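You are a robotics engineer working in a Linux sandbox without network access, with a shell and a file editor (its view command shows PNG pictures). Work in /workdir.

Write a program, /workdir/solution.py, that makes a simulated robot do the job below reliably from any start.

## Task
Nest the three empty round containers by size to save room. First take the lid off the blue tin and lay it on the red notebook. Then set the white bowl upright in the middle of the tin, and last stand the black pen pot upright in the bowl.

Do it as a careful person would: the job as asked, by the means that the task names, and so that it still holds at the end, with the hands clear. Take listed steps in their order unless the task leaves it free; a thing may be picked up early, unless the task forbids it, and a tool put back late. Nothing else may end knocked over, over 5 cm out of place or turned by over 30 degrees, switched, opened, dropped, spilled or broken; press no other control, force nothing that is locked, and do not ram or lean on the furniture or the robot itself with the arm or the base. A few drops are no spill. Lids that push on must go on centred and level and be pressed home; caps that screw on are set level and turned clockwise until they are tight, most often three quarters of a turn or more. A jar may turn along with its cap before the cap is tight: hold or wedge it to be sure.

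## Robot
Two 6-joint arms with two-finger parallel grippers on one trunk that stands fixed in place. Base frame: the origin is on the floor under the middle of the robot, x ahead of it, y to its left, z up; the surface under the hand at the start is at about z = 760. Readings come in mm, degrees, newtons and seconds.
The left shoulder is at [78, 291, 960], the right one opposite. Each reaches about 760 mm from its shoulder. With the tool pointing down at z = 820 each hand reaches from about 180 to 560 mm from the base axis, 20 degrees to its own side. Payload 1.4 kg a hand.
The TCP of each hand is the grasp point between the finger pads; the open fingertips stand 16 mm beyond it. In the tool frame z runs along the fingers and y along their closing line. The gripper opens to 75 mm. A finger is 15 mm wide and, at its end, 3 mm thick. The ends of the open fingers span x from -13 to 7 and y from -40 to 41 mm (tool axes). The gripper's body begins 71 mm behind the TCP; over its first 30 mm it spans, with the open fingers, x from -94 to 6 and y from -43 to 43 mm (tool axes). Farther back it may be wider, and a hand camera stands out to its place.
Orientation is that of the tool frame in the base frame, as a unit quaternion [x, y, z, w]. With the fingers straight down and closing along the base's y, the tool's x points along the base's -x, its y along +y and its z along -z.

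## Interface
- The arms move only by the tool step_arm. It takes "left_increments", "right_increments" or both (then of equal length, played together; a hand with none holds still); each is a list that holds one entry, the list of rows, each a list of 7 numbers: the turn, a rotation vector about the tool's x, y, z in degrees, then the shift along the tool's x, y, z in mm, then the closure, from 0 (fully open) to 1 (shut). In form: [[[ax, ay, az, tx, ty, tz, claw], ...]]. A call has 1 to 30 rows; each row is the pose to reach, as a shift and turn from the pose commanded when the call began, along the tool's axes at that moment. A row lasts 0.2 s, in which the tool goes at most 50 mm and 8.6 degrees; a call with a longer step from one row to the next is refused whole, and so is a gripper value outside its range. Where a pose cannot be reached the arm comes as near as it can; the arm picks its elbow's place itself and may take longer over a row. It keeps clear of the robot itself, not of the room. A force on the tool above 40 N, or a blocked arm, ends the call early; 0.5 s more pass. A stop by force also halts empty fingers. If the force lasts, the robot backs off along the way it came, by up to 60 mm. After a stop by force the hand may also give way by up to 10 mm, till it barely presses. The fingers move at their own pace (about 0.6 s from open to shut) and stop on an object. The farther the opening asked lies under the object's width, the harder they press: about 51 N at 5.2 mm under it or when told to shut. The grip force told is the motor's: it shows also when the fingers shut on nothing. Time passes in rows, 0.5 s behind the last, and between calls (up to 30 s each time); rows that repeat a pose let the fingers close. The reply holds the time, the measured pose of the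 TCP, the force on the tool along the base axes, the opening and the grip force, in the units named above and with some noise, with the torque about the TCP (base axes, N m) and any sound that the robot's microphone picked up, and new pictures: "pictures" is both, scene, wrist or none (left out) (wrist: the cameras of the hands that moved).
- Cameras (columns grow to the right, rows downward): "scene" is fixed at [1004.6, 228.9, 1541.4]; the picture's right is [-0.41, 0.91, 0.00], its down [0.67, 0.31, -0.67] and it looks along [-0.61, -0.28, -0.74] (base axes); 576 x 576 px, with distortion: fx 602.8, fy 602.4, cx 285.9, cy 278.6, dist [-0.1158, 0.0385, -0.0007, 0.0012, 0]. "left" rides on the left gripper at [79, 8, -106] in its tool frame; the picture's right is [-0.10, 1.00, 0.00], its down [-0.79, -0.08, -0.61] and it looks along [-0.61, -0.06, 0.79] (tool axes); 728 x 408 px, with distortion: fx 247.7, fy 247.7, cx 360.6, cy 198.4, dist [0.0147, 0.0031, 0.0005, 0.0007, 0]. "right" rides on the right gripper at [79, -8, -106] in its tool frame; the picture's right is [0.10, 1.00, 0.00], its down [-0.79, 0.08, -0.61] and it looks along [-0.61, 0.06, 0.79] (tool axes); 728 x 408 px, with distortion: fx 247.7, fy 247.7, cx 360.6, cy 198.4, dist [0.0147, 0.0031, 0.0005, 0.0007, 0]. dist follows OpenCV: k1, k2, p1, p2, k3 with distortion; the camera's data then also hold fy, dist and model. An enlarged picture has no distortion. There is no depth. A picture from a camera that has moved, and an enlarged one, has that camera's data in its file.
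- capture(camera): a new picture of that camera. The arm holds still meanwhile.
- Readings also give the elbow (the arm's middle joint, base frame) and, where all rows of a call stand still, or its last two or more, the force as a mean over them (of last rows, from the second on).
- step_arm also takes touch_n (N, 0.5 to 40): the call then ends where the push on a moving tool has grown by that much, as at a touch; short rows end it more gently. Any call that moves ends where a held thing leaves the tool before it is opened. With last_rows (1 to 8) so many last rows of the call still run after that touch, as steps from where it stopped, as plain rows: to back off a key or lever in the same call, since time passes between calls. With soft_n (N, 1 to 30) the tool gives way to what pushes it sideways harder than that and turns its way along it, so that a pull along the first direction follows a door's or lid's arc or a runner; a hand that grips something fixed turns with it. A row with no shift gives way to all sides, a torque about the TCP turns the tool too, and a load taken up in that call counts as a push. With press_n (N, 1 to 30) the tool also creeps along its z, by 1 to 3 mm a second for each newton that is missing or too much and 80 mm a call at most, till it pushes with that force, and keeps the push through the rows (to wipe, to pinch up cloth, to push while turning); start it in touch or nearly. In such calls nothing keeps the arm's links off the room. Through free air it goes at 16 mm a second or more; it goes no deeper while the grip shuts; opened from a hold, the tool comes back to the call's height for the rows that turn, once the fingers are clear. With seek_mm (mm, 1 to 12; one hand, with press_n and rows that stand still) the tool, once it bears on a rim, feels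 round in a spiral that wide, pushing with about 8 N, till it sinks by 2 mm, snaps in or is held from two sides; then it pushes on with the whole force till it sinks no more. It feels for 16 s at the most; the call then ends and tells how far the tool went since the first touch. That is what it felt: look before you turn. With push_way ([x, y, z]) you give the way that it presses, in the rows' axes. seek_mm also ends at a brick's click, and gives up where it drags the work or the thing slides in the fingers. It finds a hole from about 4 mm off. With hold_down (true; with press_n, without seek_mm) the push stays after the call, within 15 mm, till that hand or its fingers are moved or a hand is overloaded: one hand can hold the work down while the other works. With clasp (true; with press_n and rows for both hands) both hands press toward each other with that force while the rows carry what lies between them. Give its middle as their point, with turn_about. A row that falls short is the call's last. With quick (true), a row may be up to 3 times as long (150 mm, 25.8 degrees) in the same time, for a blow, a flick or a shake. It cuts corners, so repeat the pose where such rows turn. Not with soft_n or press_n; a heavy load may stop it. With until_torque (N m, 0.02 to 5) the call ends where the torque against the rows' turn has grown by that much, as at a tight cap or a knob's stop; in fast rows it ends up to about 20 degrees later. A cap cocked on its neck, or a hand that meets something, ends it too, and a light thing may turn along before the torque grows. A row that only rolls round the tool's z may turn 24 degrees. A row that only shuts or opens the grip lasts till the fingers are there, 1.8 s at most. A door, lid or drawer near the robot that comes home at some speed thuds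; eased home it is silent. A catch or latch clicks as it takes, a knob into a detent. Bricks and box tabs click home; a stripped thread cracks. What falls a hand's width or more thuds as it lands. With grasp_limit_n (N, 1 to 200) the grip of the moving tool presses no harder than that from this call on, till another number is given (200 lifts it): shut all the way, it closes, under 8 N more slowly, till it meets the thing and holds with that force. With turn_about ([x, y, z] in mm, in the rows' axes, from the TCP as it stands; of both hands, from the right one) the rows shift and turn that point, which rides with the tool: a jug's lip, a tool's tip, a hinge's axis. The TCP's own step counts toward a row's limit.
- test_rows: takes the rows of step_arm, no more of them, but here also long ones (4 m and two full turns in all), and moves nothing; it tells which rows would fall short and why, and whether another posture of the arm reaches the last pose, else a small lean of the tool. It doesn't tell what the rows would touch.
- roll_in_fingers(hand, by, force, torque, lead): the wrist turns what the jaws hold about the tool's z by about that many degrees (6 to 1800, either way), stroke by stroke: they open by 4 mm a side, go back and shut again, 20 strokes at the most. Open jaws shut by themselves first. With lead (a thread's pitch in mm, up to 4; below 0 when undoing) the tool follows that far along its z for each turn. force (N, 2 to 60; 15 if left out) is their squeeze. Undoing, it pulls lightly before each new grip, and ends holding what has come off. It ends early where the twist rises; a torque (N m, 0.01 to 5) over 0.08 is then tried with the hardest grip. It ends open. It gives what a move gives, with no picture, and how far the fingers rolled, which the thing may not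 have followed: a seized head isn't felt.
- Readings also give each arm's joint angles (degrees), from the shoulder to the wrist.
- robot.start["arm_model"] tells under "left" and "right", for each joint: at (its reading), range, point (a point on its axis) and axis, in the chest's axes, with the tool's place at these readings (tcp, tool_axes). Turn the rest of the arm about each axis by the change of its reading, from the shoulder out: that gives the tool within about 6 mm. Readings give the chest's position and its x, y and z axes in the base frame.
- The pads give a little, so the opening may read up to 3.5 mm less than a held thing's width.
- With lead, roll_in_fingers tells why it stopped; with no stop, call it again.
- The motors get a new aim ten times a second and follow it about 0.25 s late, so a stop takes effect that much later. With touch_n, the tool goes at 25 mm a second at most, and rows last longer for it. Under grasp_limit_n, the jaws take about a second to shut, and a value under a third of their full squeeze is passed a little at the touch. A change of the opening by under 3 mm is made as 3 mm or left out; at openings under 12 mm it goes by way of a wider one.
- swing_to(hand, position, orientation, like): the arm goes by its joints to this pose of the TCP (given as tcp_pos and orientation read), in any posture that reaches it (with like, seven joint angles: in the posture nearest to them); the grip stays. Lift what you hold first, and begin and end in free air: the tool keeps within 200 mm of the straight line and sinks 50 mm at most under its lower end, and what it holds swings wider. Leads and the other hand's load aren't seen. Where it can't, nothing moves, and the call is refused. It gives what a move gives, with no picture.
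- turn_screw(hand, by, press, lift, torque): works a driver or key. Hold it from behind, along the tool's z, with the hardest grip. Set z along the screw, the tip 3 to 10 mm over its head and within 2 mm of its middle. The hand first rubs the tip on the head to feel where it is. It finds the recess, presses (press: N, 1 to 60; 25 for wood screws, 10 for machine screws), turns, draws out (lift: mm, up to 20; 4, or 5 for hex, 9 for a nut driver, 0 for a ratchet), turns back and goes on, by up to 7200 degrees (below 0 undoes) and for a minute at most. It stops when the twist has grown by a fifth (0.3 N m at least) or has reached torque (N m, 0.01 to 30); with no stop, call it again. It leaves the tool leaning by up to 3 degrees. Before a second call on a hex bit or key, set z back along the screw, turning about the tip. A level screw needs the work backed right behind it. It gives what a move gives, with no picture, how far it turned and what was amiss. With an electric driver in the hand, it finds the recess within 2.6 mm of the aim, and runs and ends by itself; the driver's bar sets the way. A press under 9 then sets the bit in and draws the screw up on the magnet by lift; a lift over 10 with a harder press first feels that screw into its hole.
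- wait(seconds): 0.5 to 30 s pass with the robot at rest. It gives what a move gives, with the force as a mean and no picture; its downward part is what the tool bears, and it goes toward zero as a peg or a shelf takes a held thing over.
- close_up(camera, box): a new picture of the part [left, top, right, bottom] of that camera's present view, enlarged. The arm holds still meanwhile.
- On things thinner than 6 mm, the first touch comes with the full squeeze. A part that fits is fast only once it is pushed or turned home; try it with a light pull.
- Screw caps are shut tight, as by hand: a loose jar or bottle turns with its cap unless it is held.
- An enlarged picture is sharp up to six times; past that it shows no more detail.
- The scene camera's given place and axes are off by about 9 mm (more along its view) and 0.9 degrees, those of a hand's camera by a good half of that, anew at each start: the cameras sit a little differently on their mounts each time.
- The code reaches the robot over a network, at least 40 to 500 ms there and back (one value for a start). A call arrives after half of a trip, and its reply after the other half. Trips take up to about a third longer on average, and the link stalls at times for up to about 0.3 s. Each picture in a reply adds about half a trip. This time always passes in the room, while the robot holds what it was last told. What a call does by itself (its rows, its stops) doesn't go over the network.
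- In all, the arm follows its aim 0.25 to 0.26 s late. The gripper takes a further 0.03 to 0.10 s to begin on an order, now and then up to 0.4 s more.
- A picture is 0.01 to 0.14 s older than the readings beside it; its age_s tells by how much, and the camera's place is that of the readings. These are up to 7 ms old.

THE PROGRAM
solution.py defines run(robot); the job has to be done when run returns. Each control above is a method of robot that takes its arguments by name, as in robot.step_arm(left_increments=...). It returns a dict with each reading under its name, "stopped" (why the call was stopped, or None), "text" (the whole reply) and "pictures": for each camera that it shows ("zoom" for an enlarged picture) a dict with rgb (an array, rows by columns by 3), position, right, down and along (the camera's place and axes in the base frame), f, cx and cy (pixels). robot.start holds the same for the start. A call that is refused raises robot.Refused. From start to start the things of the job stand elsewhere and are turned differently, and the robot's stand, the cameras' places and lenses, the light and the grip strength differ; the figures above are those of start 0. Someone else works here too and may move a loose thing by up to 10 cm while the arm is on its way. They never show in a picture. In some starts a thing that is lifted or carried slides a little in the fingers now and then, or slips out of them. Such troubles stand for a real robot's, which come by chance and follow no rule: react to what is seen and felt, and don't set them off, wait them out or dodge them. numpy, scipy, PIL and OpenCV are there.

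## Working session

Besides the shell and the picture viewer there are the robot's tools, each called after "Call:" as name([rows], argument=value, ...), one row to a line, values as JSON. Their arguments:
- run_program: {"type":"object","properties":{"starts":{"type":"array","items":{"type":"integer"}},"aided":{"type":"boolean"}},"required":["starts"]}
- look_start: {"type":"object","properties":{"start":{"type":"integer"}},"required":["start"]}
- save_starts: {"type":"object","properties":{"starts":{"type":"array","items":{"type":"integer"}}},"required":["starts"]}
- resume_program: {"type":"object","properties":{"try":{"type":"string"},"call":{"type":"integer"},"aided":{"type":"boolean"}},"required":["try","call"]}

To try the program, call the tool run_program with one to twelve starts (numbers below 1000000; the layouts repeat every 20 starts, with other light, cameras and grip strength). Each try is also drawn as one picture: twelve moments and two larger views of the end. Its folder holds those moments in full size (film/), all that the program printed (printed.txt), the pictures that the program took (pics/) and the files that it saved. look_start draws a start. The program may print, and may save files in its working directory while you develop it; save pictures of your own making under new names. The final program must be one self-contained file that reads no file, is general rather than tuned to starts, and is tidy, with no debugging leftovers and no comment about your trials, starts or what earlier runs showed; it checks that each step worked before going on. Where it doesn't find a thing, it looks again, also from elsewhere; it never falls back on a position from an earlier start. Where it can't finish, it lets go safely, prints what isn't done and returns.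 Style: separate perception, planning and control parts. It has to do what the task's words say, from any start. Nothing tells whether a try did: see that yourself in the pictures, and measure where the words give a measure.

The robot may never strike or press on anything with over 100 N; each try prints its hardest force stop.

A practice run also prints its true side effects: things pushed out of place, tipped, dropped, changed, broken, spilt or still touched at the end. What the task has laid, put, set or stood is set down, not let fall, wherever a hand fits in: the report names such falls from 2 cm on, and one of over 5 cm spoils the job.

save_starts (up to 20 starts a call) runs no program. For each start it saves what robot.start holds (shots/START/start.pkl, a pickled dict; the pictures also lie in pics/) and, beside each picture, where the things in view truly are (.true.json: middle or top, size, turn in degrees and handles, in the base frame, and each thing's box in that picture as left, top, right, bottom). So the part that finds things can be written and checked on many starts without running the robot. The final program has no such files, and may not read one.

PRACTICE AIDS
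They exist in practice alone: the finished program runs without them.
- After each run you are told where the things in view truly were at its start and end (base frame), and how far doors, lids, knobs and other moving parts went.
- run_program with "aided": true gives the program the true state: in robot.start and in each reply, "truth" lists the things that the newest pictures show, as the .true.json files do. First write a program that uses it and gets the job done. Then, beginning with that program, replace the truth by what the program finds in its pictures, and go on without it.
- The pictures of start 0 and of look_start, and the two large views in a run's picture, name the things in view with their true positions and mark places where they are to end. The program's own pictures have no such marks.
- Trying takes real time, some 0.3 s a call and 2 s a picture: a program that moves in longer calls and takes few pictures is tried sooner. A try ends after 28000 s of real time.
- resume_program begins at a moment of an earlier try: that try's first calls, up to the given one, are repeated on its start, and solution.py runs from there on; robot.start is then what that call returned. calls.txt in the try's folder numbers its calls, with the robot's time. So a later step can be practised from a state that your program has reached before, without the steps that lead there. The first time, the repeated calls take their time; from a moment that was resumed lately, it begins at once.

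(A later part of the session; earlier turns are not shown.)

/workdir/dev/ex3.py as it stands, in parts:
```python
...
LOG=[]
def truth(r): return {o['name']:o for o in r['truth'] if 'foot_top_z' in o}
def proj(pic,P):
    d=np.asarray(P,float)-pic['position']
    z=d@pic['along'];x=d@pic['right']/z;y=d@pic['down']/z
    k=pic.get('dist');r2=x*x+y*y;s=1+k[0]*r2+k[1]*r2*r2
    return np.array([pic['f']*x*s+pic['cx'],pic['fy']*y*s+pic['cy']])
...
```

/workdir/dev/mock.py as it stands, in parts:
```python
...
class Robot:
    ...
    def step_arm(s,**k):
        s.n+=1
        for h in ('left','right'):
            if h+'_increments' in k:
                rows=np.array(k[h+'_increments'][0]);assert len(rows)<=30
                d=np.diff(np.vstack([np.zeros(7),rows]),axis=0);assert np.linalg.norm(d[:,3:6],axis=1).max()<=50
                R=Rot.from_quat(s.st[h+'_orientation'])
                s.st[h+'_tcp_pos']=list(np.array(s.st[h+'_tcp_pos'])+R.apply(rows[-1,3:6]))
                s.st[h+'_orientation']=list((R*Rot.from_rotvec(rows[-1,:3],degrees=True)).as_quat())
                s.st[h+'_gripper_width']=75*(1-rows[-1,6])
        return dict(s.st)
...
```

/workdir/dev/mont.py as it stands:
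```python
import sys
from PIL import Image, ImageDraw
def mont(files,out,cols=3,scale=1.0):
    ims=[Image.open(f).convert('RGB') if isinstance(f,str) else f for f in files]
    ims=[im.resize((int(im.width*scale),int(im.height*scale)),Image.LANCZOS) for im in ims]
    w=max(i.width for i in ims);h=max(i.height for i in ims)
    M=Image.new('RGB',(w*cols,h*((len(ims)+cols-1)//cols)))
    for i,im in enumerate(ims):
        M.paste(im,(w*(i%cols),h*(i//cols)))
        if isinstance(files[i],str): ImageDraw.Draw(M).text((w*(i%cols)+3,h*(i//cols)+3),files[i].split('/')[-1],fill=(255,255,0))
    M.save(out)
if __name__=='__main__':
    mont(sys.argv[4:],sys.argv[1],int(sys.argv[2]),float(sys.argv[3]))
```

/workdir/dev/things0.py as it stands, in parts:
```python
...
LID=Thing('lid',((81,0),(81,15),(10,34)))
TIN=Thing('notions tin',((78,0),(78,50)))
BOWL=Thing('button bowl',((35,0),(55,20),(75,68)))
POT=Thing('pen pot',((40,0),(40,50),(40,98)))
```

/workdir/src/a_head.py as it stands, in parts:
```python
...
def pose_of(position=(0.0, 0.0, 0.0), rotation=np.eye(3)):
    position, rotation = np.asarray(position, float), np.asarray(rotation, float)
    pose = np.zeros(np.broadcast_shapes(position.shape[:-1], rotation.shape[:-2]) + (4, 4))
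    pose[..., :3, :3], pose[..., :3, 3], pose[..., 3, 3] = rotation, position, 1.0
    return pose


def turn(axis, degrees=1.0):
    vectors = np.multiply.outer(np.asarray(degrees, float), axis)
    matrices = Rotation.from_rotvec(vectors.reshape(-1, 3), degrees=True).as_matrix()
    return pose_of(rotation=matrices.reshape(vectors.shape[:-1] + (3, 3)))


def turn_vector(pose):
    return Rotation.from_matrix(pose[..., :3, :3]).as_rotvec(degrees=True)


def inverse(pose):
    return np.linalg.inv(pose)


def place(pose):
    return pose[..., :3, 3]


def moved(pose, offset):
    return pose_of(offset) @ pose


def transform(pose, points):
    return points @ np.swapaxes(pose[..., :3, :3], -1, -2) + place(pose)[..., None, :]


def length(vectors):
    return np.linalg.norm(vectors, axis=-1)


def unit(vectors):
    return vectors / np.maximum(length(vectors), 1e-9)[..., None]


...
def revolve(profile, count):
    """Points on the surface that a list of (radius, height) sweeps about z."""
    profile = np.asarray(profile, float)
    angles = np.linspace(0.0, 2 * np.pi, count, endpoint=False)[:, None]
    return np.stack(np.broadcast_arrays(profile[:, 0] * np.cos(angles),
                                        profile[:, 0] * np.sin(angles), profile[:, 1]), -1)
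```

View /workdir/dev/a.png

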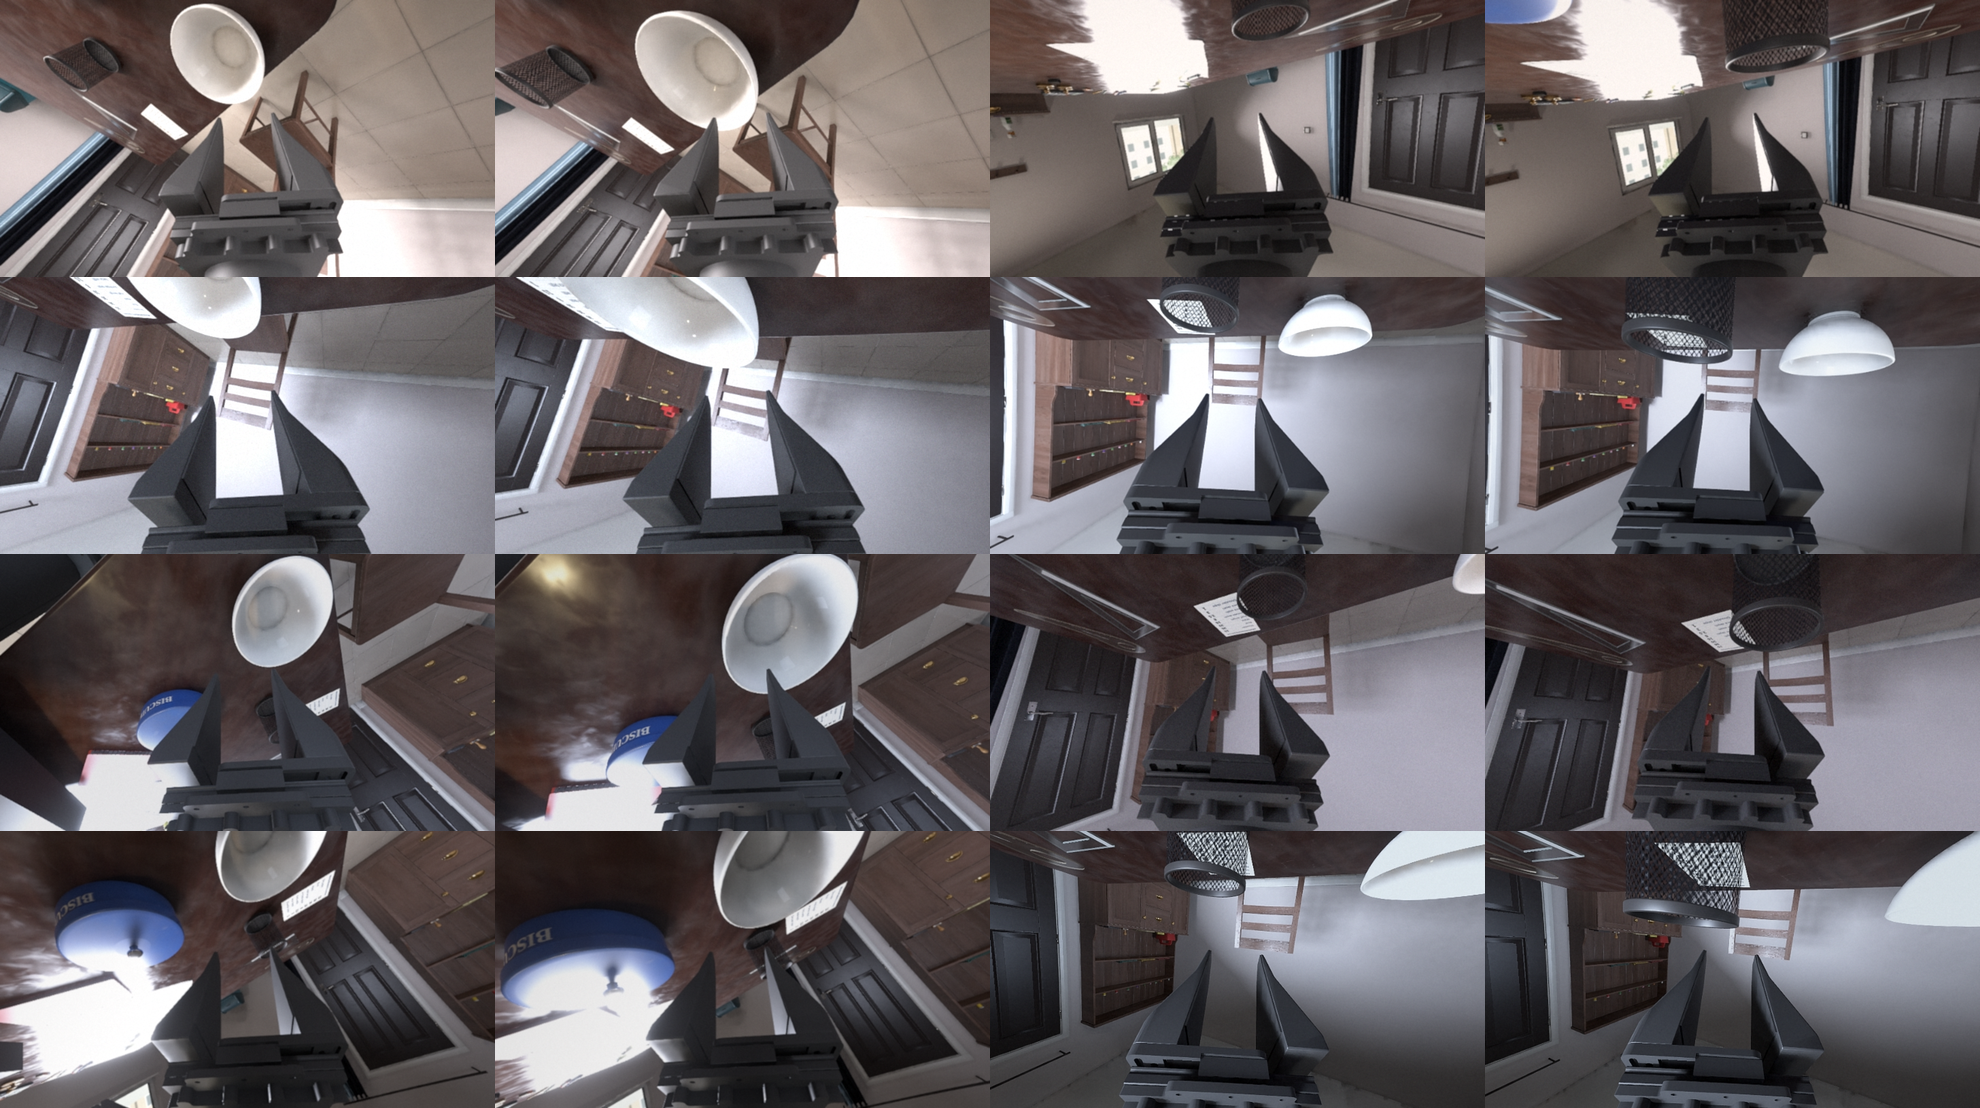

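View /workdir/dev/b.png

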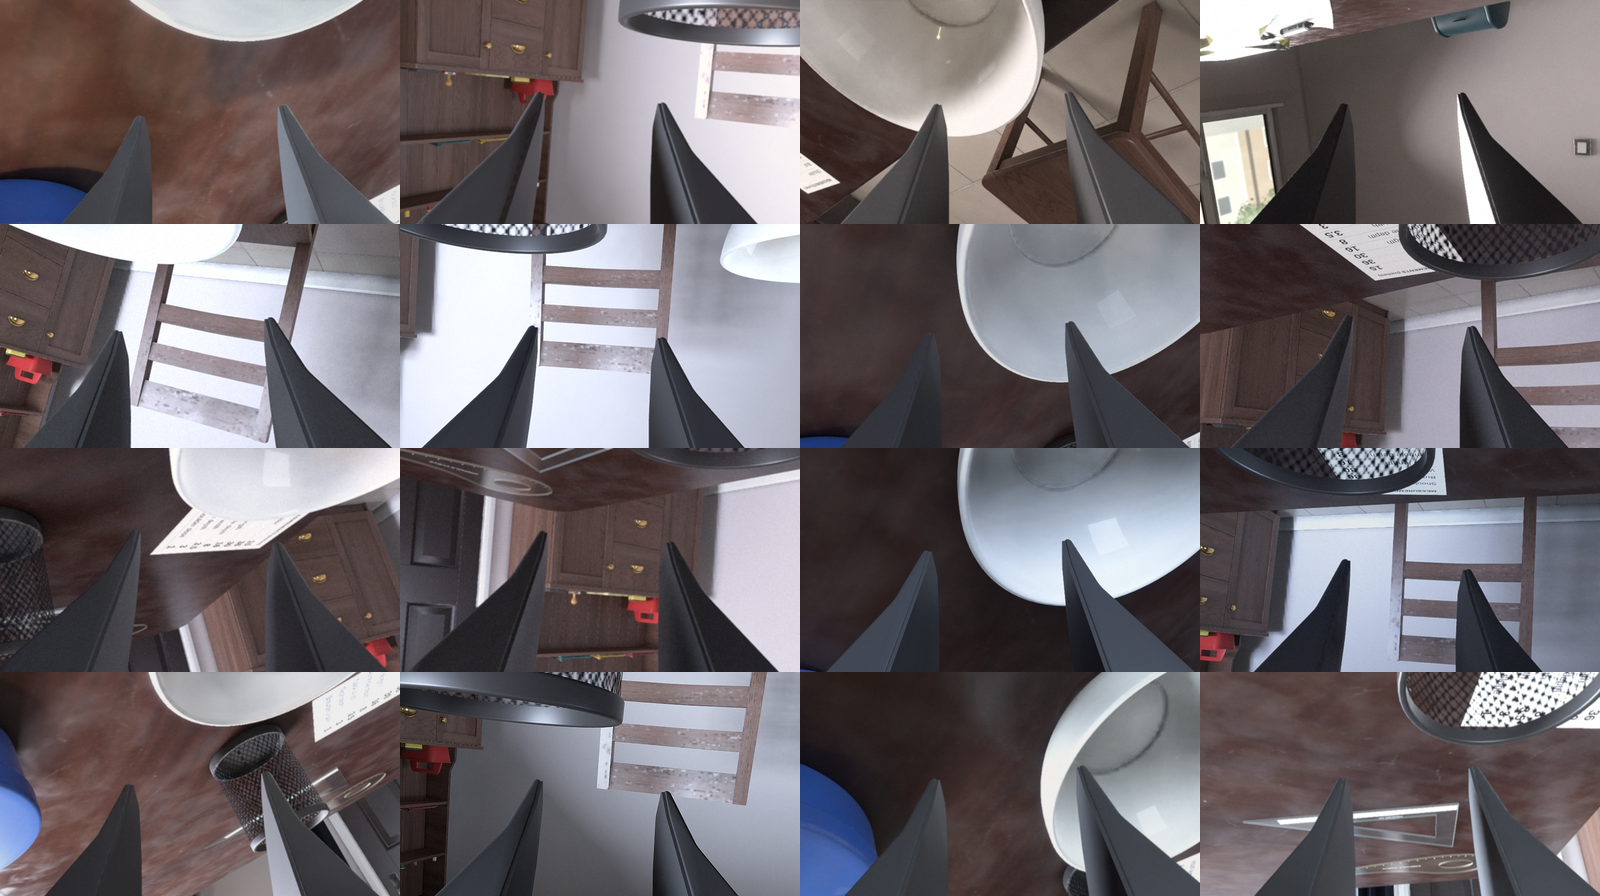

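```bash
cd /workdir; cat > src/a2_things.py <<'E'

# ======================================================================================
# The things
# ======================================================================================

@dataclass(frozen=True, eq=False)
class Thing:
    """A round thing: its profile as (radius, height) and the parts whose edges a camera sees."""
    name: str
    outline: tuple
    rim: float
    solids: tuple = ()
    rings: tuple = ()
    colour: str = "grey"


def band(inner, outer, low, high, corner):
    """The section of a ring with rounded corners."""
    centres = ((outer - corner, high - corner), (inner + corner, high - corner),
               (inner + corner, low + corner), (outer - corner, low + corner))
    return tuple((r + corner * np.cos(angle), z + corner * np.sin(angle))
                 for quarter, (r, z) in enumerate(centres)
                 for angle in np.pi / 2 * (quarter + np.linspace(0, 1, 4)))


LID_BODY = ((81.0, 0.0), (81.0, 12.0), (80.2, 14.0), (78.0, 15.2))
LID_KNOB = ((6.0, 24.0), (9.3, 27.0), (10.0, 29.5), (9.3, 32.0), (7.0, 34.0))
TIN_BODY = ((77.0, 0.0), (78.0, 1.0), (78.0, 50.0))
BOWL_BODY = ((33.0, 0.0), (34.0, 5.0), (50.0, 16.0), (58.0, 25.0), (64.5, 35.0), (69.0, 45.0), (72.0, 55.0),
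             (74.3, 64.0), (74.5, 66.0), (73.8, 67.4), (72.5, 68.0))

LID = Thing("lid", ((81, 0), (81, 15), (10, 34)), 15.0, solids=(LID_BODY, LID_KNOB), colour="blue")
TIN = Thing("tin", ((78, 0), (78, 50)), 50.0, solids=(TIN_BODY,), rings=(band(77.2, 78.0, 49.0, 50.0, 0.3),),
            colour="blue")
BOWL = Thing("bowl", ((34, 0), (58, 25), (75, 68)), 68.0, solids=(BOWL_BODY,), colour="white")
POT = Thing("pen pot", ((40, 0), (40, 49), (40, 98)), 95.0,
            rings=(band(37.0, 40.0, 91.0, 98.0, 1.2), band(37.5, 39.5, 0.0, 8.0, 0.8)))

E
cat > src/b_perc.py <<'E'

# ======================================================================================
# Perception
# ======================================================================================

class View:
    """A picture with its camera, and the part of it that nothing is known to hide."""

    def __init__(self, picture, offset=(0.0, 0.0, 0.0)):
        self.axes = np.array([picture[name] for name in ("right", "down", "along")], float)
        self.origin = np.asarray(picture["position"], float) + np.asarray(offset) @ self.axes
        self.focal = np.array([picture["f"], picture.get("fy", picture["f"])], float)
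        self.centre = np.array([picture["cx"], picture["cy"]], float)
        self.distortion = np.asarray(picture.get("dist", np.zeros(5)), float)
        self.rgb = np.asarray(picture["rgb"])[..., :3].astype(np.float32)
        self.lab = cv2.cvtColor(self.rgb / 255.0, cv2.COLOR_RGB2Lab) * np.float32([1.0, 1.5, 1.5])
        self.size = np.array(self.rgb.shape[1::-1])
        self.free = np.zeros(self.rgb.shape[:2], np.uint8)
        self.free[3:-3, 3:-3] = 1

    def flat(self, points):
        local = (points - self.origin) @ self.axes.T
        return np.clip(local[..., :2] / np.maximum(local[..., 2:], 1.0), -3.0, 3.0)

    def project(self, points):
        x, y = np.moveaxis(self.flat(points), -1, 0)
        k1, k2, p1, p2, k3 = self.distortion
        square = x * x + y * y
        gain = 1 + square * (k1 + square * (k2 + square * k3))
        bent = np.stack([x * gain + 2 * p1 * x * y + p2 * (square + 2 * x * x),
                         y * gain + p1 * (square + 2 * y * y) + 2 * p2 * x * y], -1)
        return bent * self.focal + self.centre

    def scale(self, point):
        """Pixels to the millimetre at that point."""
        return self.focal[0] / np.maximum((point - self.origin) @ self.axes[2], 1.0)

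    def at(self, image, pixels):
        column, row = np.moveaxis(np.clip(np.rint(pixels), 0, self.size - 1).astype(int), -1, 0)
        return image[row, column]

    def sees(self, points):
        return self.at(self.free, self.project(points)) > 0

    def sample(self, pixels):
        pixels = pixels.astype(np.float32)
        return cv2.remap(self.lab, pixels[..., 0], pixels[..., 1], cv2.INTER_LINEAR, borderMode=cv2.BORDER_REPLICATE)

    def hide(self, points, border=0.0):
        """Mark what lies behind the hull of these points, and so many mm around it, as hidden."""
        hull = cv2.convexHull(np.rint(self.project(points.reshape(-1, 3))).astype(np.int32))
        cv2.fillConvexPoly(self.free, hull, 0)
        cv2.polylines(self.free, [hull], True, 0, int(2 * border * self.scale(points.reshape(-1, 3).mean(0))) + 1)

    def hide_balls(self, centres, radii):
        for pixel, radius in zip(self.project(centres), radii * self.scale(centres)):
            cv2.circle(self.free, (int(pixel[0]), int(pixel[1])), int(min(radius, 2000)), 0, -1)

    def box(self, points, border):
        """The part of the picture, in its own proportions, that holds the points."""
        pixels = np.clip(self.project(points), 0, self.size - 1)
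        low, high = pixels.min(0), pixels.max(0)
        share = ((high - low + 2 * border * self.scale(points.mean(0))) / self.size).max()
        half = np.clip(share, 1 / 6, 1.0) * (self.size - 1) / 2
        middle = np.clip((low + high) / 2, half, self.size - 1 - half)
        return [int(round(value)) for value in (*(middle - half), *(middle + half))]


@dataclass
class Edges:
    """Points along a thing's edges as one view shows them, in stretches of equal length."""
    points: np.ndarray
    normals: np.ndarray
    outer: np.ndarray

    def __getitem__(self, chosen):
        return Edges(self.points[chosen], self.normals[chosen], self.outer[chosen])

    @property
    def middles(self):
        return self.points[:, self.points.shape[1] // 2]


def solid_outline(profile, pose, view):
    points = transform(pose, revolve(profile, 120).reshape(-1, 3))
    return points[cv2.convexHull(view.flat(points).astype(np.float32) * 1000, returnPoints=False)[:, 0]]


def ring_outlines(section, pose, view):
    """The two closed curves along which lines of sight graze a ring."""
    section, eye = np.asarray(section), transform(inverse(pose), view.origin[None])[0]
    points = revolve(section, 120)
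    outward = unit(points[:, 0, :2])
    sights = section - np.c_[outward @ eye[:2], np.full(len(points), eye[2])][:, None]
    mean = sights.mean(1, keepdims=True)
    angles = np.arctan2(mean[..., 0] * sights[..., 1] - mean[..., 1] * sights[..., 0], np.sum(mean * sights, -1))
    return [transform(pose, points[np.arange(len(points)), pick]) for pick in (angles.argmax(1), angles.argmin(1))]


def behind_ring(points, section, pose, view):
    """Which points another part of that ring hides."""
    (inner, low), (outer, high) = np.min(section, 0), np.max(section, 0)
    start = transform(inverse(pose), points)
    sight = unit(transform(inverse(pose), view.origin[None]) - start)
    a, b = np.sum(sight[:, :2] ** 2, -1) + 1e-9, np.sum(start[:, :2] * sight[:, :2], -1)
    hidden = np.zeros(len(points), bool)
    for radius in (inner + 0.5, outer - 0.5):
        root = b * b - a * (np.sum(start[:, :2] ** 2, -1) - radius ** 2)
        for sign in (-1, 1):
            far = (-b + sign * np.sqrt(np.maximum(root, 0.0))) / a
            height = start[:, 2] + far * sight[:, 2]
            hidden |= (root > 0) & (far > 9.0) & (low < height) & (height < high)
    return hidden


def stretches(curve, view, stretch):
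    """Cut a closed curve into stretches of so many pixels; the normals point outward."""
    curve = np.vstack([curve, curve[:1]])
    pixels = view.project(curve)
    run = np.r_[0.0, np.cumsum(length(np.diff(pixels, axis=0)) + 1e-6)]
    count = int(np.clip(run[-1] / stretch, 8, 110))
    at = np.linspace(0.0, run[-1], count * 9, endpoint=False)
    points = np.stack([np.interp(at, run, column) for column in curve.T], -1)
    pixels = view.project(points)
    along = unit(np.roll(pixels, -2, 0) - np.roll(pixels, 2, 0))
    normals = along[:, ::-1] * (1, -1)
    normals *= np.sign(np.sum(normals * (pixels - pixels.mean(0))))
    return points.reshape(count, 9, 3), normals.reshape(count, 9, 2)


def edges_of(thing, pose, view, stretch=16.0):
    curves = [(solid_outline(profile, pose, view), index == 0) for index, profile in enumerate(thing.solids)]
    for section in thing.rings:
        curves += [(curve, False) for curve in ring_outlines(section, pose, view)[bool(thing.solids):]]
    parts = [(*stretches(curve, view, stretch), outer) for curve, outer in curves]
    edges = Edges(np.vstack([part[0] for part in parts]), np.vstack([part[1] for part in parts]),
                  np.concatenate([np.full(len(part[0]), part[2]) for part in parts]))
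    for section in thing.rings:
        edges = edges[~behind_ring(edges.middles, section, pose, view)]
    return edges


INWARD_CHANGE = {"white": np.array([1.0, 0.0, 0.0]), "blue": np.array([0.0, 0.0, -1.0]), "grey": np.zeros(3)}


def edge_strength(view, edges, colour, reach, blur):
    """For each stretch, how much of an edge there is at each offset along its normal."""
    step = max(0.5, blur / 2)
    offsets = step * np.arange(-np.ceil((reach + 3 * blur) / step), np.ceil((reach + 3 * blur) / step) + 1)
    pixels = view.project(edges.points)[..., None, :] + edges.normals[..., None, :] * offsets[:, None]
    strips = view.sample(pixels.reshape(-1, len(offsets), 2)).reshape(*pixels.shape[:3], 3).mean(1)
    change = -2.5 * blur / step * ndimage.gaussian_filter1d(strips, blur / step, axis=1, order=1, mode="nearest")
    expected = INWARD_CHANGE[colour]
    agrees = np.where(edges.outer[:, None] & expected.any(), 0.55 + 0.45 * np.tanh(4 * unit(change) @ expected), 1.0)
    return offsets, np.log1p(length(change) * agrees ** 2 / 2.0)


@dataclass
class Sighting:
    pose: np.ndarray
    support: float
    seen: float
    score: float
    spread: np.ndarray


def nudged(thing, pose, change):
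    """The pose shifted, and tilted about the middle of the thing's rim, by five numbers."""
    pivot = pose @ pose_of(thing.rim * Z)
    return moved(pivot @ turn(np.r_[change[3:], 0.0]) @ pose_of(-thing.rim * Z), change[:3])


def edge_motion(view, edges, thing, pose):
    """How far, in pixels along its normal, each stretch moves with each of the five numbers."""
    normals = edges.normals[:, edges.normals.shape[1] // 2]
    here = view.project(edges.middles)
    steps = [nudged(thing, pose, 0.1 * step) @ inverse(pose) for step in np.eye(5)]
    return np.stack([10 * np.sum((view.project(transform(step, edges.middles)) - here) * normals, -1)
                     for step in steps], -1)


def best_change(offsets, strength, motion, stiffness, drift, reach):
    """The change that lays most stretches on edges: a narrowing random search."""
    random = np.random.default_rng(0)
    rows = np.arange(len(motion))
    shape = np.linalg.cholesky(np.linalg.inv(motion.T @ motion / len(motion) / (reach / 4) ** 2 + stiffness))
    mean = best = np.zeros(motion.shape[1])
    for _ in range(6):
        trials = np.vstack([best, mean + random.standard_normal((500, len(mean))) @ shape.T])
        at = np.clip((trials @ motion.T - offsets[0]) / (offsets[1] - offsets[0]), 0, len(offsets) - 1.001)
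        index = at.astype(int)
        found = strength[rows, index] * (1 - at + index) + strength[rows, index + 1] * (at - index)
        away = trials + drift
        order = np.argsort(0.01 * np.sum(away @ stiffness * away, -1) - found.mean(1))
        best, elite = trials[order[0]], trials[order[:30]]
        mean = (elite.mean(0) + best) / 2
        shape = np.linalg.cholesky(np.cov(elite.T) + 0.05 * shape @ shape.T)
    return best


def nearest_peaks(offsets, strength, reach):
    """For each stretch the offset of its strongest edge nearby, and whether that edge stands out."""
    peak = (strength[:, 1:-1] >= strength[:, :-2]) & (strength[:, 1:-1] > strength[:, 2:])
    peak &= np.abs(offsets[1:-1]) <= reach
    index = np.argmax(np.where(peak, strength[:, 1:-1], 0.0), 1) + 1
    before, top, after = (strength[np.arange(len(index)), index + step] for step in (-1, 0, 1))
    found = offsets[index] + (offsets[1] - offsets[0]) * (after - before) / np.maximum(4 * top - 2 * (before + after), 1e-6)
    return found, peak.any(1) & (top > np.median(strength, 1) + 0.3)


def fit(view, thing, pose, expected, spread, reach=12.0):
    """Lay the thing's edges on those of the picture, starting at pose.

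    spread tells how far it may lie from expected: mm along x, y and z, and degrees of tilt.
    """
    stiffness = np.diag(1.0 / np.r_[spread, spread[-1]] ** 2)
    pivot = pose_of(thing.rim * Z)
    for window, blur in ((reach, max(1.0, reach / 6)), (reach / 2, max(1.0, reach / 10)), (4.0, 1.0), (8.0, 1.0)):
        every = edges_of(thing, pose, view)
        edges = every[view.sees(every.points).all(1)]
        if len(edges.points) < 8:
            return None
        offsets, strength = edge_strength(view, edges, thing.colour, window, blur)
        motion = edge_motion(view, edges, thing, pose)
        drift = np.r_[place(pose @ pivot) - place(expected @ pivot), turn_vector(inverse(expected) @ pose)[:2]]
        before = pose
        pose = nudged(thing, pose, best_change(offsets, strength, motion, stiffness, drift, min(window, reach) if blur > 1 else 3.0))
    found, clear = nearest_peaks(offsets, strength, 2.0)
    change, weights = np.zeros(5), clear.astype(float)
    for _ in range(4):
        firmness = (motion.T * weights) @ motion + stiffness
        change = np.linalg.solve(firmness, (motion.T * weights) @ found - stiffness @ drift)
        weights = clear / (1 + ((found - motion @ change) / 0.7) ** 2)
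    on_edge = clear & (np.abs(found - motion @ change) < 1.3)
    score = np.mean(strength[:, len(offsets) // 2] - strength.mean(1))
    return Sighting(nudged(thing, before, change), on_edge.mean(), len(edges.points) / len(every.points), score,
                    np.sqrt(np.diag(np.linalg.inv(firmness))))


class EdgeMap:
    """Edge strength by direction, made tolerant, for trying a thing at many places at once."""

    DIRECTIONS = 12

    def __init__(self, view, tolerance):
        self.view = view
        smooth = cv2.GaussianBlur(view.lab, (0, 0), max(0.7, tolerance / 2.5))
        across, down = (cv2.Sobel(smooth, cv2.CV_32F, *order, scale=1 / 8) for order in ((1, 0), (0, 1)))
        angles = np.pi * np.arange(self.DIRECTIONS) / self.DIRECTIONS
        gain = max(0.7, tolerance / 2.5)
        maps = np.array([np.log1p(gain * length(across * np.float32(np.cos(angle)) + down * np.float32(np.sin(angle))))
                         for angle in angles])
        maps = np.maximum(maps - np.roll(maps, self.DIRECTIONS // 2, 0), 0.0)
        maps = np.array([cv2.GaussianBlur(np.minimum(layer, 0.7), (0, 0), 0.6 * tolerance) for layer in maps])
        self.maps = np.array([(layer - 0.7 * cv2.GaussianBlur(layer, (0, 0), 4 * tolerance)) * view.free for layer in maps])

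    def scores(self, thing, pose, shifts):
        """How well the thing's edges meet the picture's at each shift of the pose."""
        edges = edges_of(thing, pose, self.view, 8.0)
        edges = edges[:: len(edges.points) // 120 + 1]
        normals = edges.normals[:, edges.normals.shape[1] // 2]
        layers = np.rint(np.arctan2(normals[:, 1], normals[:, 0]) / np.pi * self.DIRECTIONS).astype(int) % self.DIRECTIONS
        pixels = self.view.project(edges.middles + shifts[:, None])
        column, row = np.moveaxis(np.clip(np.rint(pixels), 0, self.view.size - 1).astype(int), -1, 0)
        return self.maps[layers, row, column].mean(1)


def grid(half_widths, step):
    steps = np.broadcast_to(step, 3)
    axes = [pace * np.arange(-np.ceil(half / pace), np.ceil(half / pace) + 1) for half, pace in zip(half_widths, steps)]
    return np.stack(np.meshgrid(*axes, indexing="ij"), -1).reshape(-1, 3)


def best_apart(points, scores, count, apart):
    """The indices of the best scores whose points lie apart from each other."""
    scores, chosen = scores.copy(), []
    while len(chosen) < count and np.isfinite(scores).any():
        chosen.append(int(np.argmax(scores)))
        scores[length(points - points[chosen[-1]]) < apart] = -np.inf
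    return chosen


def locate(view, thing, expected, spread, tries=4):
    """Search for the thing within about two and a half spreads of where it is expected."""
    spread = np.asarray(spread, float)
    middle = place(expected @ pose_of(thing.rim * Z))
    scale = view.scale(middle)
    step = max(spread[:3].max() / 5.0, 2.5 / scale)
    ray = unit(middle - view.origin)
    across = unit(np.cross(ray, view.axes[1]))
    frame = np.array([across, np.cross(ray, across), ray])
    depth_step = step * max(1.0, length(middle - view.origin) / max(thing.outline)[0] / 1.5)
    shifts = grid(2.5 * length(frame * spread[:3]), (step, step, depth_step)) @ frame
    shifts = shifts[length(shifts / spread[:3]) < 3.0]
    scores = EdgeMap(view, step * scale).scores(thing, expected, shifts)
    sightings = [fit(view, thing, moved(expected, shifts[index]), expected, spread, max(8.0, 2.5 * step * scale))
                 for index in best_apart(shifts @ frame.T / (step, step, depth_step), scores, tries, 2.5)]
    return max(filter(None, sightings), key=lambda sighting: sighting.score * np.sqrt(sighting.seen), default=None)

E
cat > dev/common.py <<'E'
import pickle,json,time,sys,glob
sys.path.insert(0,'/workdir/dev')
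from mont import *
exec(''.join(open(f).read() for f in sorted(glob.glob('/workdir/src/[a-e]*.py'),key=lambda f:f.replace('a_head','a0'))))
np.set_printoptions(precision=1, suppress=True, linewidth=200)
NAMES={LID:'lid',TIN:'notions tin',BOWL:'button bowl',POT:'pen pot'}
def truth(r): return {o['name']:o for o in r['truth'] if 'foot_top_z' in o}
def tpose(r,k):
    o=truth(r)[NAMES[k]];return pose_of(o['centre'][:2]+[o['foot_top_z'][0]])
def draw(view,thing,pose,crop=None,col=(0,255,0),im=None):
    if im is None:
        im=view.rgb.astype(np.uint8).copy();im[view.free==0]=im[view.free==0]//2+np.uint8([40,0,40])
    e=edges_of(thing,pose,view)
    for p in view.project(e.middles):
        if np.abs(p).max()<5000: cv2.circle(im,(int(round(p[0]*8)),int(round(p[1]*8))),8,col,-1,cv2.LINE_AA,3)
    return im
E
cat > dev/t5.py <<'E'
exec(open('dev/common.py').read())
ims=[]
for s in (0,1,2,4,5,7,10,11,14,18,19):
    L=pickle.load(open(f'runs/004_start{s}/log.pkl','rb'));out=''
    for k in (LID,BOWL,POT):
        r=[r for t,r in L if t=='z '+NAMES[k]][0];v=View(r['pictures']['zoom']);T=tpose(L[0][1],k)
        t0=time.time();g=locate(v,k,T,(12,12,12,1.5))
        d=place(g.pose@pose_of(k.rim*Z))-place(T)-k.rim*Z
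        out+=f' | {k.name} {v.axes@d} tilt {turn_vector(g.pose)[:2]} s {g.support:.2f} {g.score:.2f}'
        if s in (0,4,10,11): ims.append(Image.fromarray(draw(v,k,g.pose)))
    print(s,out,round(time.time()-t0,1))
mont(ims,'dev/a.png',4,0.85)
E
python3 dev/t5.py
```

```text
0  | lid [-6.  -9.8 -8. ] tilt [-0.7 -0.3] s 0.92 1.50 | bowl [ -5.2  -8.8 -19.4] tilt [-0.4  1.2] s 0.97 1.97 | pen pot [  0.  -13.  -33.6] tilt [-1.2  0.1] s 0.64 0.76 1.1
1  | lid [ -9.4  13.9 -17.3] tilt [-0.  -1.3] s 0.87 1.46 | bowl [-10.   13.8 -29.8] tilt [ 0.  -1.6] s 0.88 2.32 | pen pot [ -5.7   6.5 -43.5] tilt [-0. -1.] s 0.66 0.59 1.0
2  | lid [-9.2  3.5 -4.4] tilt [-0.9  0.1] s 0.85 1.44 | bowl [-13.2   5.9 -21.9] tilt [-1.  0.] s 1.00 2.51 | pen pot [-13.6   0.8 -30.6] tilt [-0.3  0.5] s 0.72 0.75 1.0
4  | lid [ 8.1 -6.8  3.9] tilt [ 0.1 -0.4] s 0.80 1.38 | bowl [  5.   -7.2 -15.7] tilt [-0.   0.4] s 0.80 1.81 | pen pot [  3.5  -8.9 -20. ] tilt [0.7 0.4] s 0.64 0.68 1.1
5  | lid [9.7 1.6 1.4] tilt [ 0.5 -0.4] s 0.89 1.51 | bowl [  7.    1.3 -12.1] tilt [-0.2  1.9] s 0.93 2.32 | pen pot [ 11.3  -1.8 -22.2] tilt [0.4 0.4] s 0.68 0.64 1.0
7  | lid [ 0.7 -9.7 16. ] tilt [0.2 0.3] s 0.97 1.56 | bowl [ -2.2 -10.2   3. ] tilt [-0.4  0.8] s 1.00 2.58 | pen pot [  5.2 -10.6  -6.6] tilt [-1.   0.5] s 0.58 0.61 1.0
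10  | lid [-11.  -13.8   8.5] tilt [-0.7 -0.6] s 0.89 1.46 | bowl [-12.2 -12.5 -13.7] tilt [-0.5 -1. ] s 0.89 1.99 | pen pot [ -7.6 -15.1 -18.6] tilt [-1.9  0.7] s 0.56 0.79 0.9
11  | lid [-27.1  -5.1 -11.8] tilt [-0.5 -0.5] s 0.83 1.42 | bowl [-22.9  -5.  -19.7] tilt [-0.6  1.7] s 0.94 1.93 | pen pot [-18.8  -4.2 -38.5] tilt [-1.4  0.2] s 0.60 0.63 1.0
14  | lid [-1.5 -7.7  7.2] tilt [-0.1 -0.2] s 0.93 1.57 | bowl [ -5.9 -10.1 -12.4] tilt [-1.  -0.4] s 0.90 2.02 | pen pot [  0.8 -10.9 -18.7] tilt [ 0.3 -0.3] s 0.65 0.79 1.0
18  | lid [  1.9 -10.4  36.9] tilt [0.5 0.4] s 0.89 1.30 | bowl [ 2.8 -9.4 23. ] tilt [0.3 1.3] s 0.97 2.36 | pen pot [ 6.9 -6.2 15.1] tilt [-0.6  1.2] s 0.62 0.77 1.1
19  | lid [12.4  1.1 13.8] tilt [ 0.9 -0. ] s 0.93 1.48 | bowl [11.6 -1.3 -0.6] tilt [0.7 2.3] s 1.00 2.46 | pen pot [ 13.1  -5.1 -13.8] tilt [-0.3  0.5] s 0.78 0.88 1.1
```

View /workdir/dev/a.png

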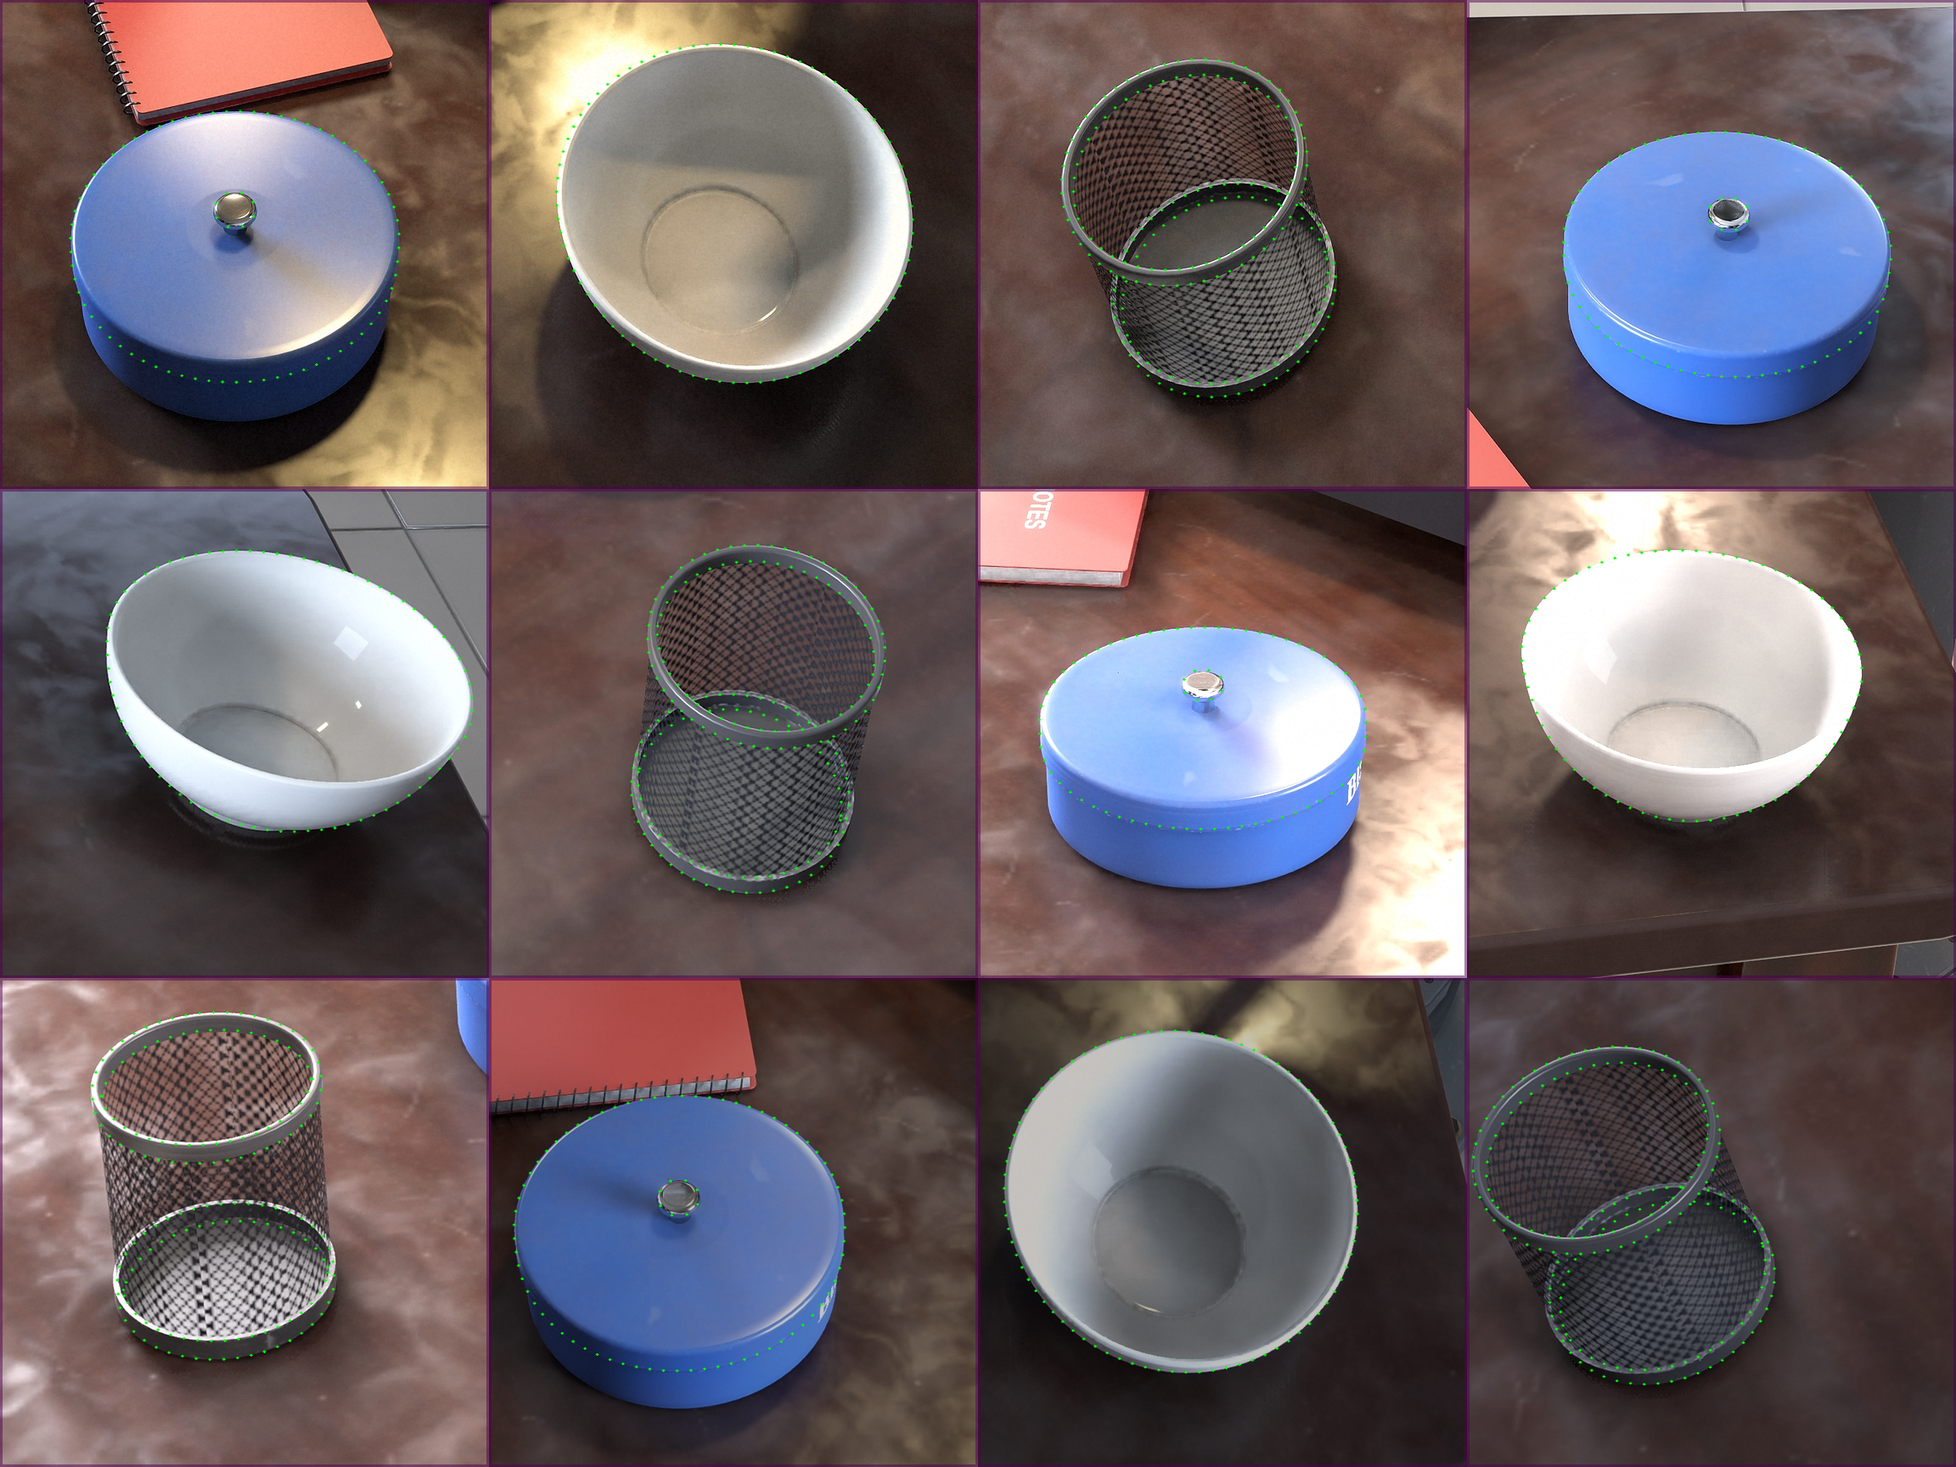

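```bash
cd /workdir; cat > dev/calib.py <<'E'
exec(open('dev/common.py').read())
from scipy.spatial import cKDTree
def finger_pts(side,w):
    return np.array([(x,side*(w/2+y),z) for x,z,t in ((7,16,3),(-6,16,3),(7,-12,7),(-30,-12,7),(7,-70,28),(-60,-50,22)) for y in (0,t)],float)
def wview(r,hand,pic=None):
    v=View(pic or r['pictures'][hand]);T=pose_of(r[hand+'_tcp_pos'],Rotation.from_quat(r[hand+'_orientation']).as_matrix())
    for side in (-1,1): v.hide(transform(T,finger_pts(side,r[hand+'_gripper_width'])),4)
    v.hide(transform(T,np.array([(x,y,z) for x in (7,-94) for y in (-50,50) for z in (-65,-110)],float)),3)
    return v
P0={'lid':dict(h=15.2,c=3.,kr=10.,kz=29.5,kt=34.,ktr=7.,kb=24.,kbr=6.,sk=0.),
    'bowl':dict(r0=34.,r5=35.,r16=51.,r25=59.,r35=65.5,r45=70.,r55=73.,R=75.6,h=68.,c=2.,e2=0.,e3=0.),
    'pot':dict(ti=38.,to=41.,tl=91.,th=98.,tc=1.2,bi=38.5,bo=40.5,bl=0.,bh=8.,bc=.8)}
def make(n,p):
    if n=='lid':
        c=p['c'];body=[(81,p['sk'])]+[(81-c+c*np.cos(a),p['h']-c+c*np.sin(a)) for a in np.linspace(0,np.pi/2,4)]
        knob=((p['kbr'],p['kb']),(p['kr']-.7,p['kz']-2.5),(p['kr'],p['kz']),(p['kr']-.7,p['kz']+2.5),(p['ktr'],p['kt']))
        return replace(LID,solids=(tuple(body),knob))
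    if n=='bowl':
        c=p['c'];from scipy.interpolate import PchipInterpolator as PI
        zs=[16,25,35,45,55,p['h']-c];f=PI(zs,[p['r16'],p['r25'],p['r35'],p['r45'],p['r55'],p['R']]);zz=np.linspace(16,zs[-1],14)[:-1]
        return replace(BOWL,solids=(tuple([(p['r0'],0)]+list(zip(f(zz),zz))+[(p['R']-c+c*np.cos(a),p['h']-c+c*np.sin(a)) for a in np.linspace(0,np.pi/2,4)]),))
    return replace(POT,rings=(band(p['ti'],p['to'],p['tl'],p['th'],p['tc']),band(p['bi'],p['bo'],p['bl'],p['bh'],p['bc'])))
def curves(thing,pose,view):
    c=[solid_outline(p,pose,view) for p in thing.solids]
    for s in thing.rings: c+=ring_outlines(s,pose,view)
    return c
def sdist(curve,view,pix):
    c=view.project(np.vstack([curve,curve[:1]]));a,b=c[:-1],c[1:];d=b-a
    t=np.clip(((pix[:,None]-a)*d).sum(-1)/np.maximum((d*d).sum(-1),1e-9),0,1)
    e=pix[:,None]-(a+t[...,None]*d);D=length(e);j=D.argmin(1);i=np.arange(len(pix))
    area=np.sign((a[:,0]*b[:,1]-a[:,1]*b[:,0]).sum())
    return D[i,j]*np.sign(d[j,1]*e[i,j,0]-d[j,0]*e[i,j,1])*area
KEY={LID:'lid',BOWL:'bowl',POT:'pot'}
obs=[]
for s in (0,1,2,4,5,7,10,11,14,18,19):
    L=pickle.load(open(f'runs/004_start{s}/log.pkl','rb'))
    for k in KEY:
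        r=[r for t,r in L if t=='z '+NAMES[k]][0]
        obs.append(dict(n=KEY[k],s=s,v=View(r['pictures']['zoom']),T=tpose(L[0][1],k),scene=True,yaw=truth(L[0][1])[NAMES[k]]['yaw']))
for f in glob.glob('runs/00[45]_start*/log.pkl'):
    for t,r in pickle.load(open(f,'rb')):
        for k in KEY:
            if t=='w '+NAMES[k] and NAMES[k] in truth(r): obs.append(dict(n=KEY[k],s=f[5:-8],v=wview(r,r['hand']),T=tpose(r,k),scene=False,hand=r['hand'],r=r))
if __name__=='__main__':
    ims=[]
    for o in obs:
        th=make(o['n'],P0[o['n']])
        g=locate(o['v'],th,o['T'],(12,12,12,1.5 if o['scene'] else 4));o['pose']=None if g is None else g.pose;o['g']=g
        if not o['scene']:
            if g is None: print(o['s'],o['n'],None);continue
            d=place(g.pose@pose_of(th.rim*Z))-place(o['T'])-th.rim*Z
            print(o['s'],o['n'],o['hand'][0],d,turn_vector(g.pose)[:2],f'sup {g.support:.2f} seen {g.seen:.2f} sc {g.score:.2f}',g.spread)
    pickle.dump([o['pose'] for o in obs],open('dev/poses.pkl','wb'))
E
python3 dev/calib.py | sort -k2,2 -k1,1
```

```text
Traceback (most recent call last):
  File "/workdir/dev/calib.py", line 43, in <module>
    if t=='w '+NAMES[k] and NAMES[k] in truth(r): obs.append(dict(n=KEY[k],s=f[5:-8],v=wview(r,r['hand']),T=tpose(r,k),scene=False,hand=r['hand'],r=r))
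                                                                                       ~~~~~^^^^^^^^^^^^^
  File "/workdir/dev/calib.py", line 6, in wview
    v=View(pic or r['pictures'][hand]);T=pose_of(r[hand+'_tcp_pos'],Rotation.from_quat(r[hand+'_orientation']).as_matrix())
                                                 ~^^^^^^^^^^^^^^^^^
KeyError: 'right_tcp_pos'
```

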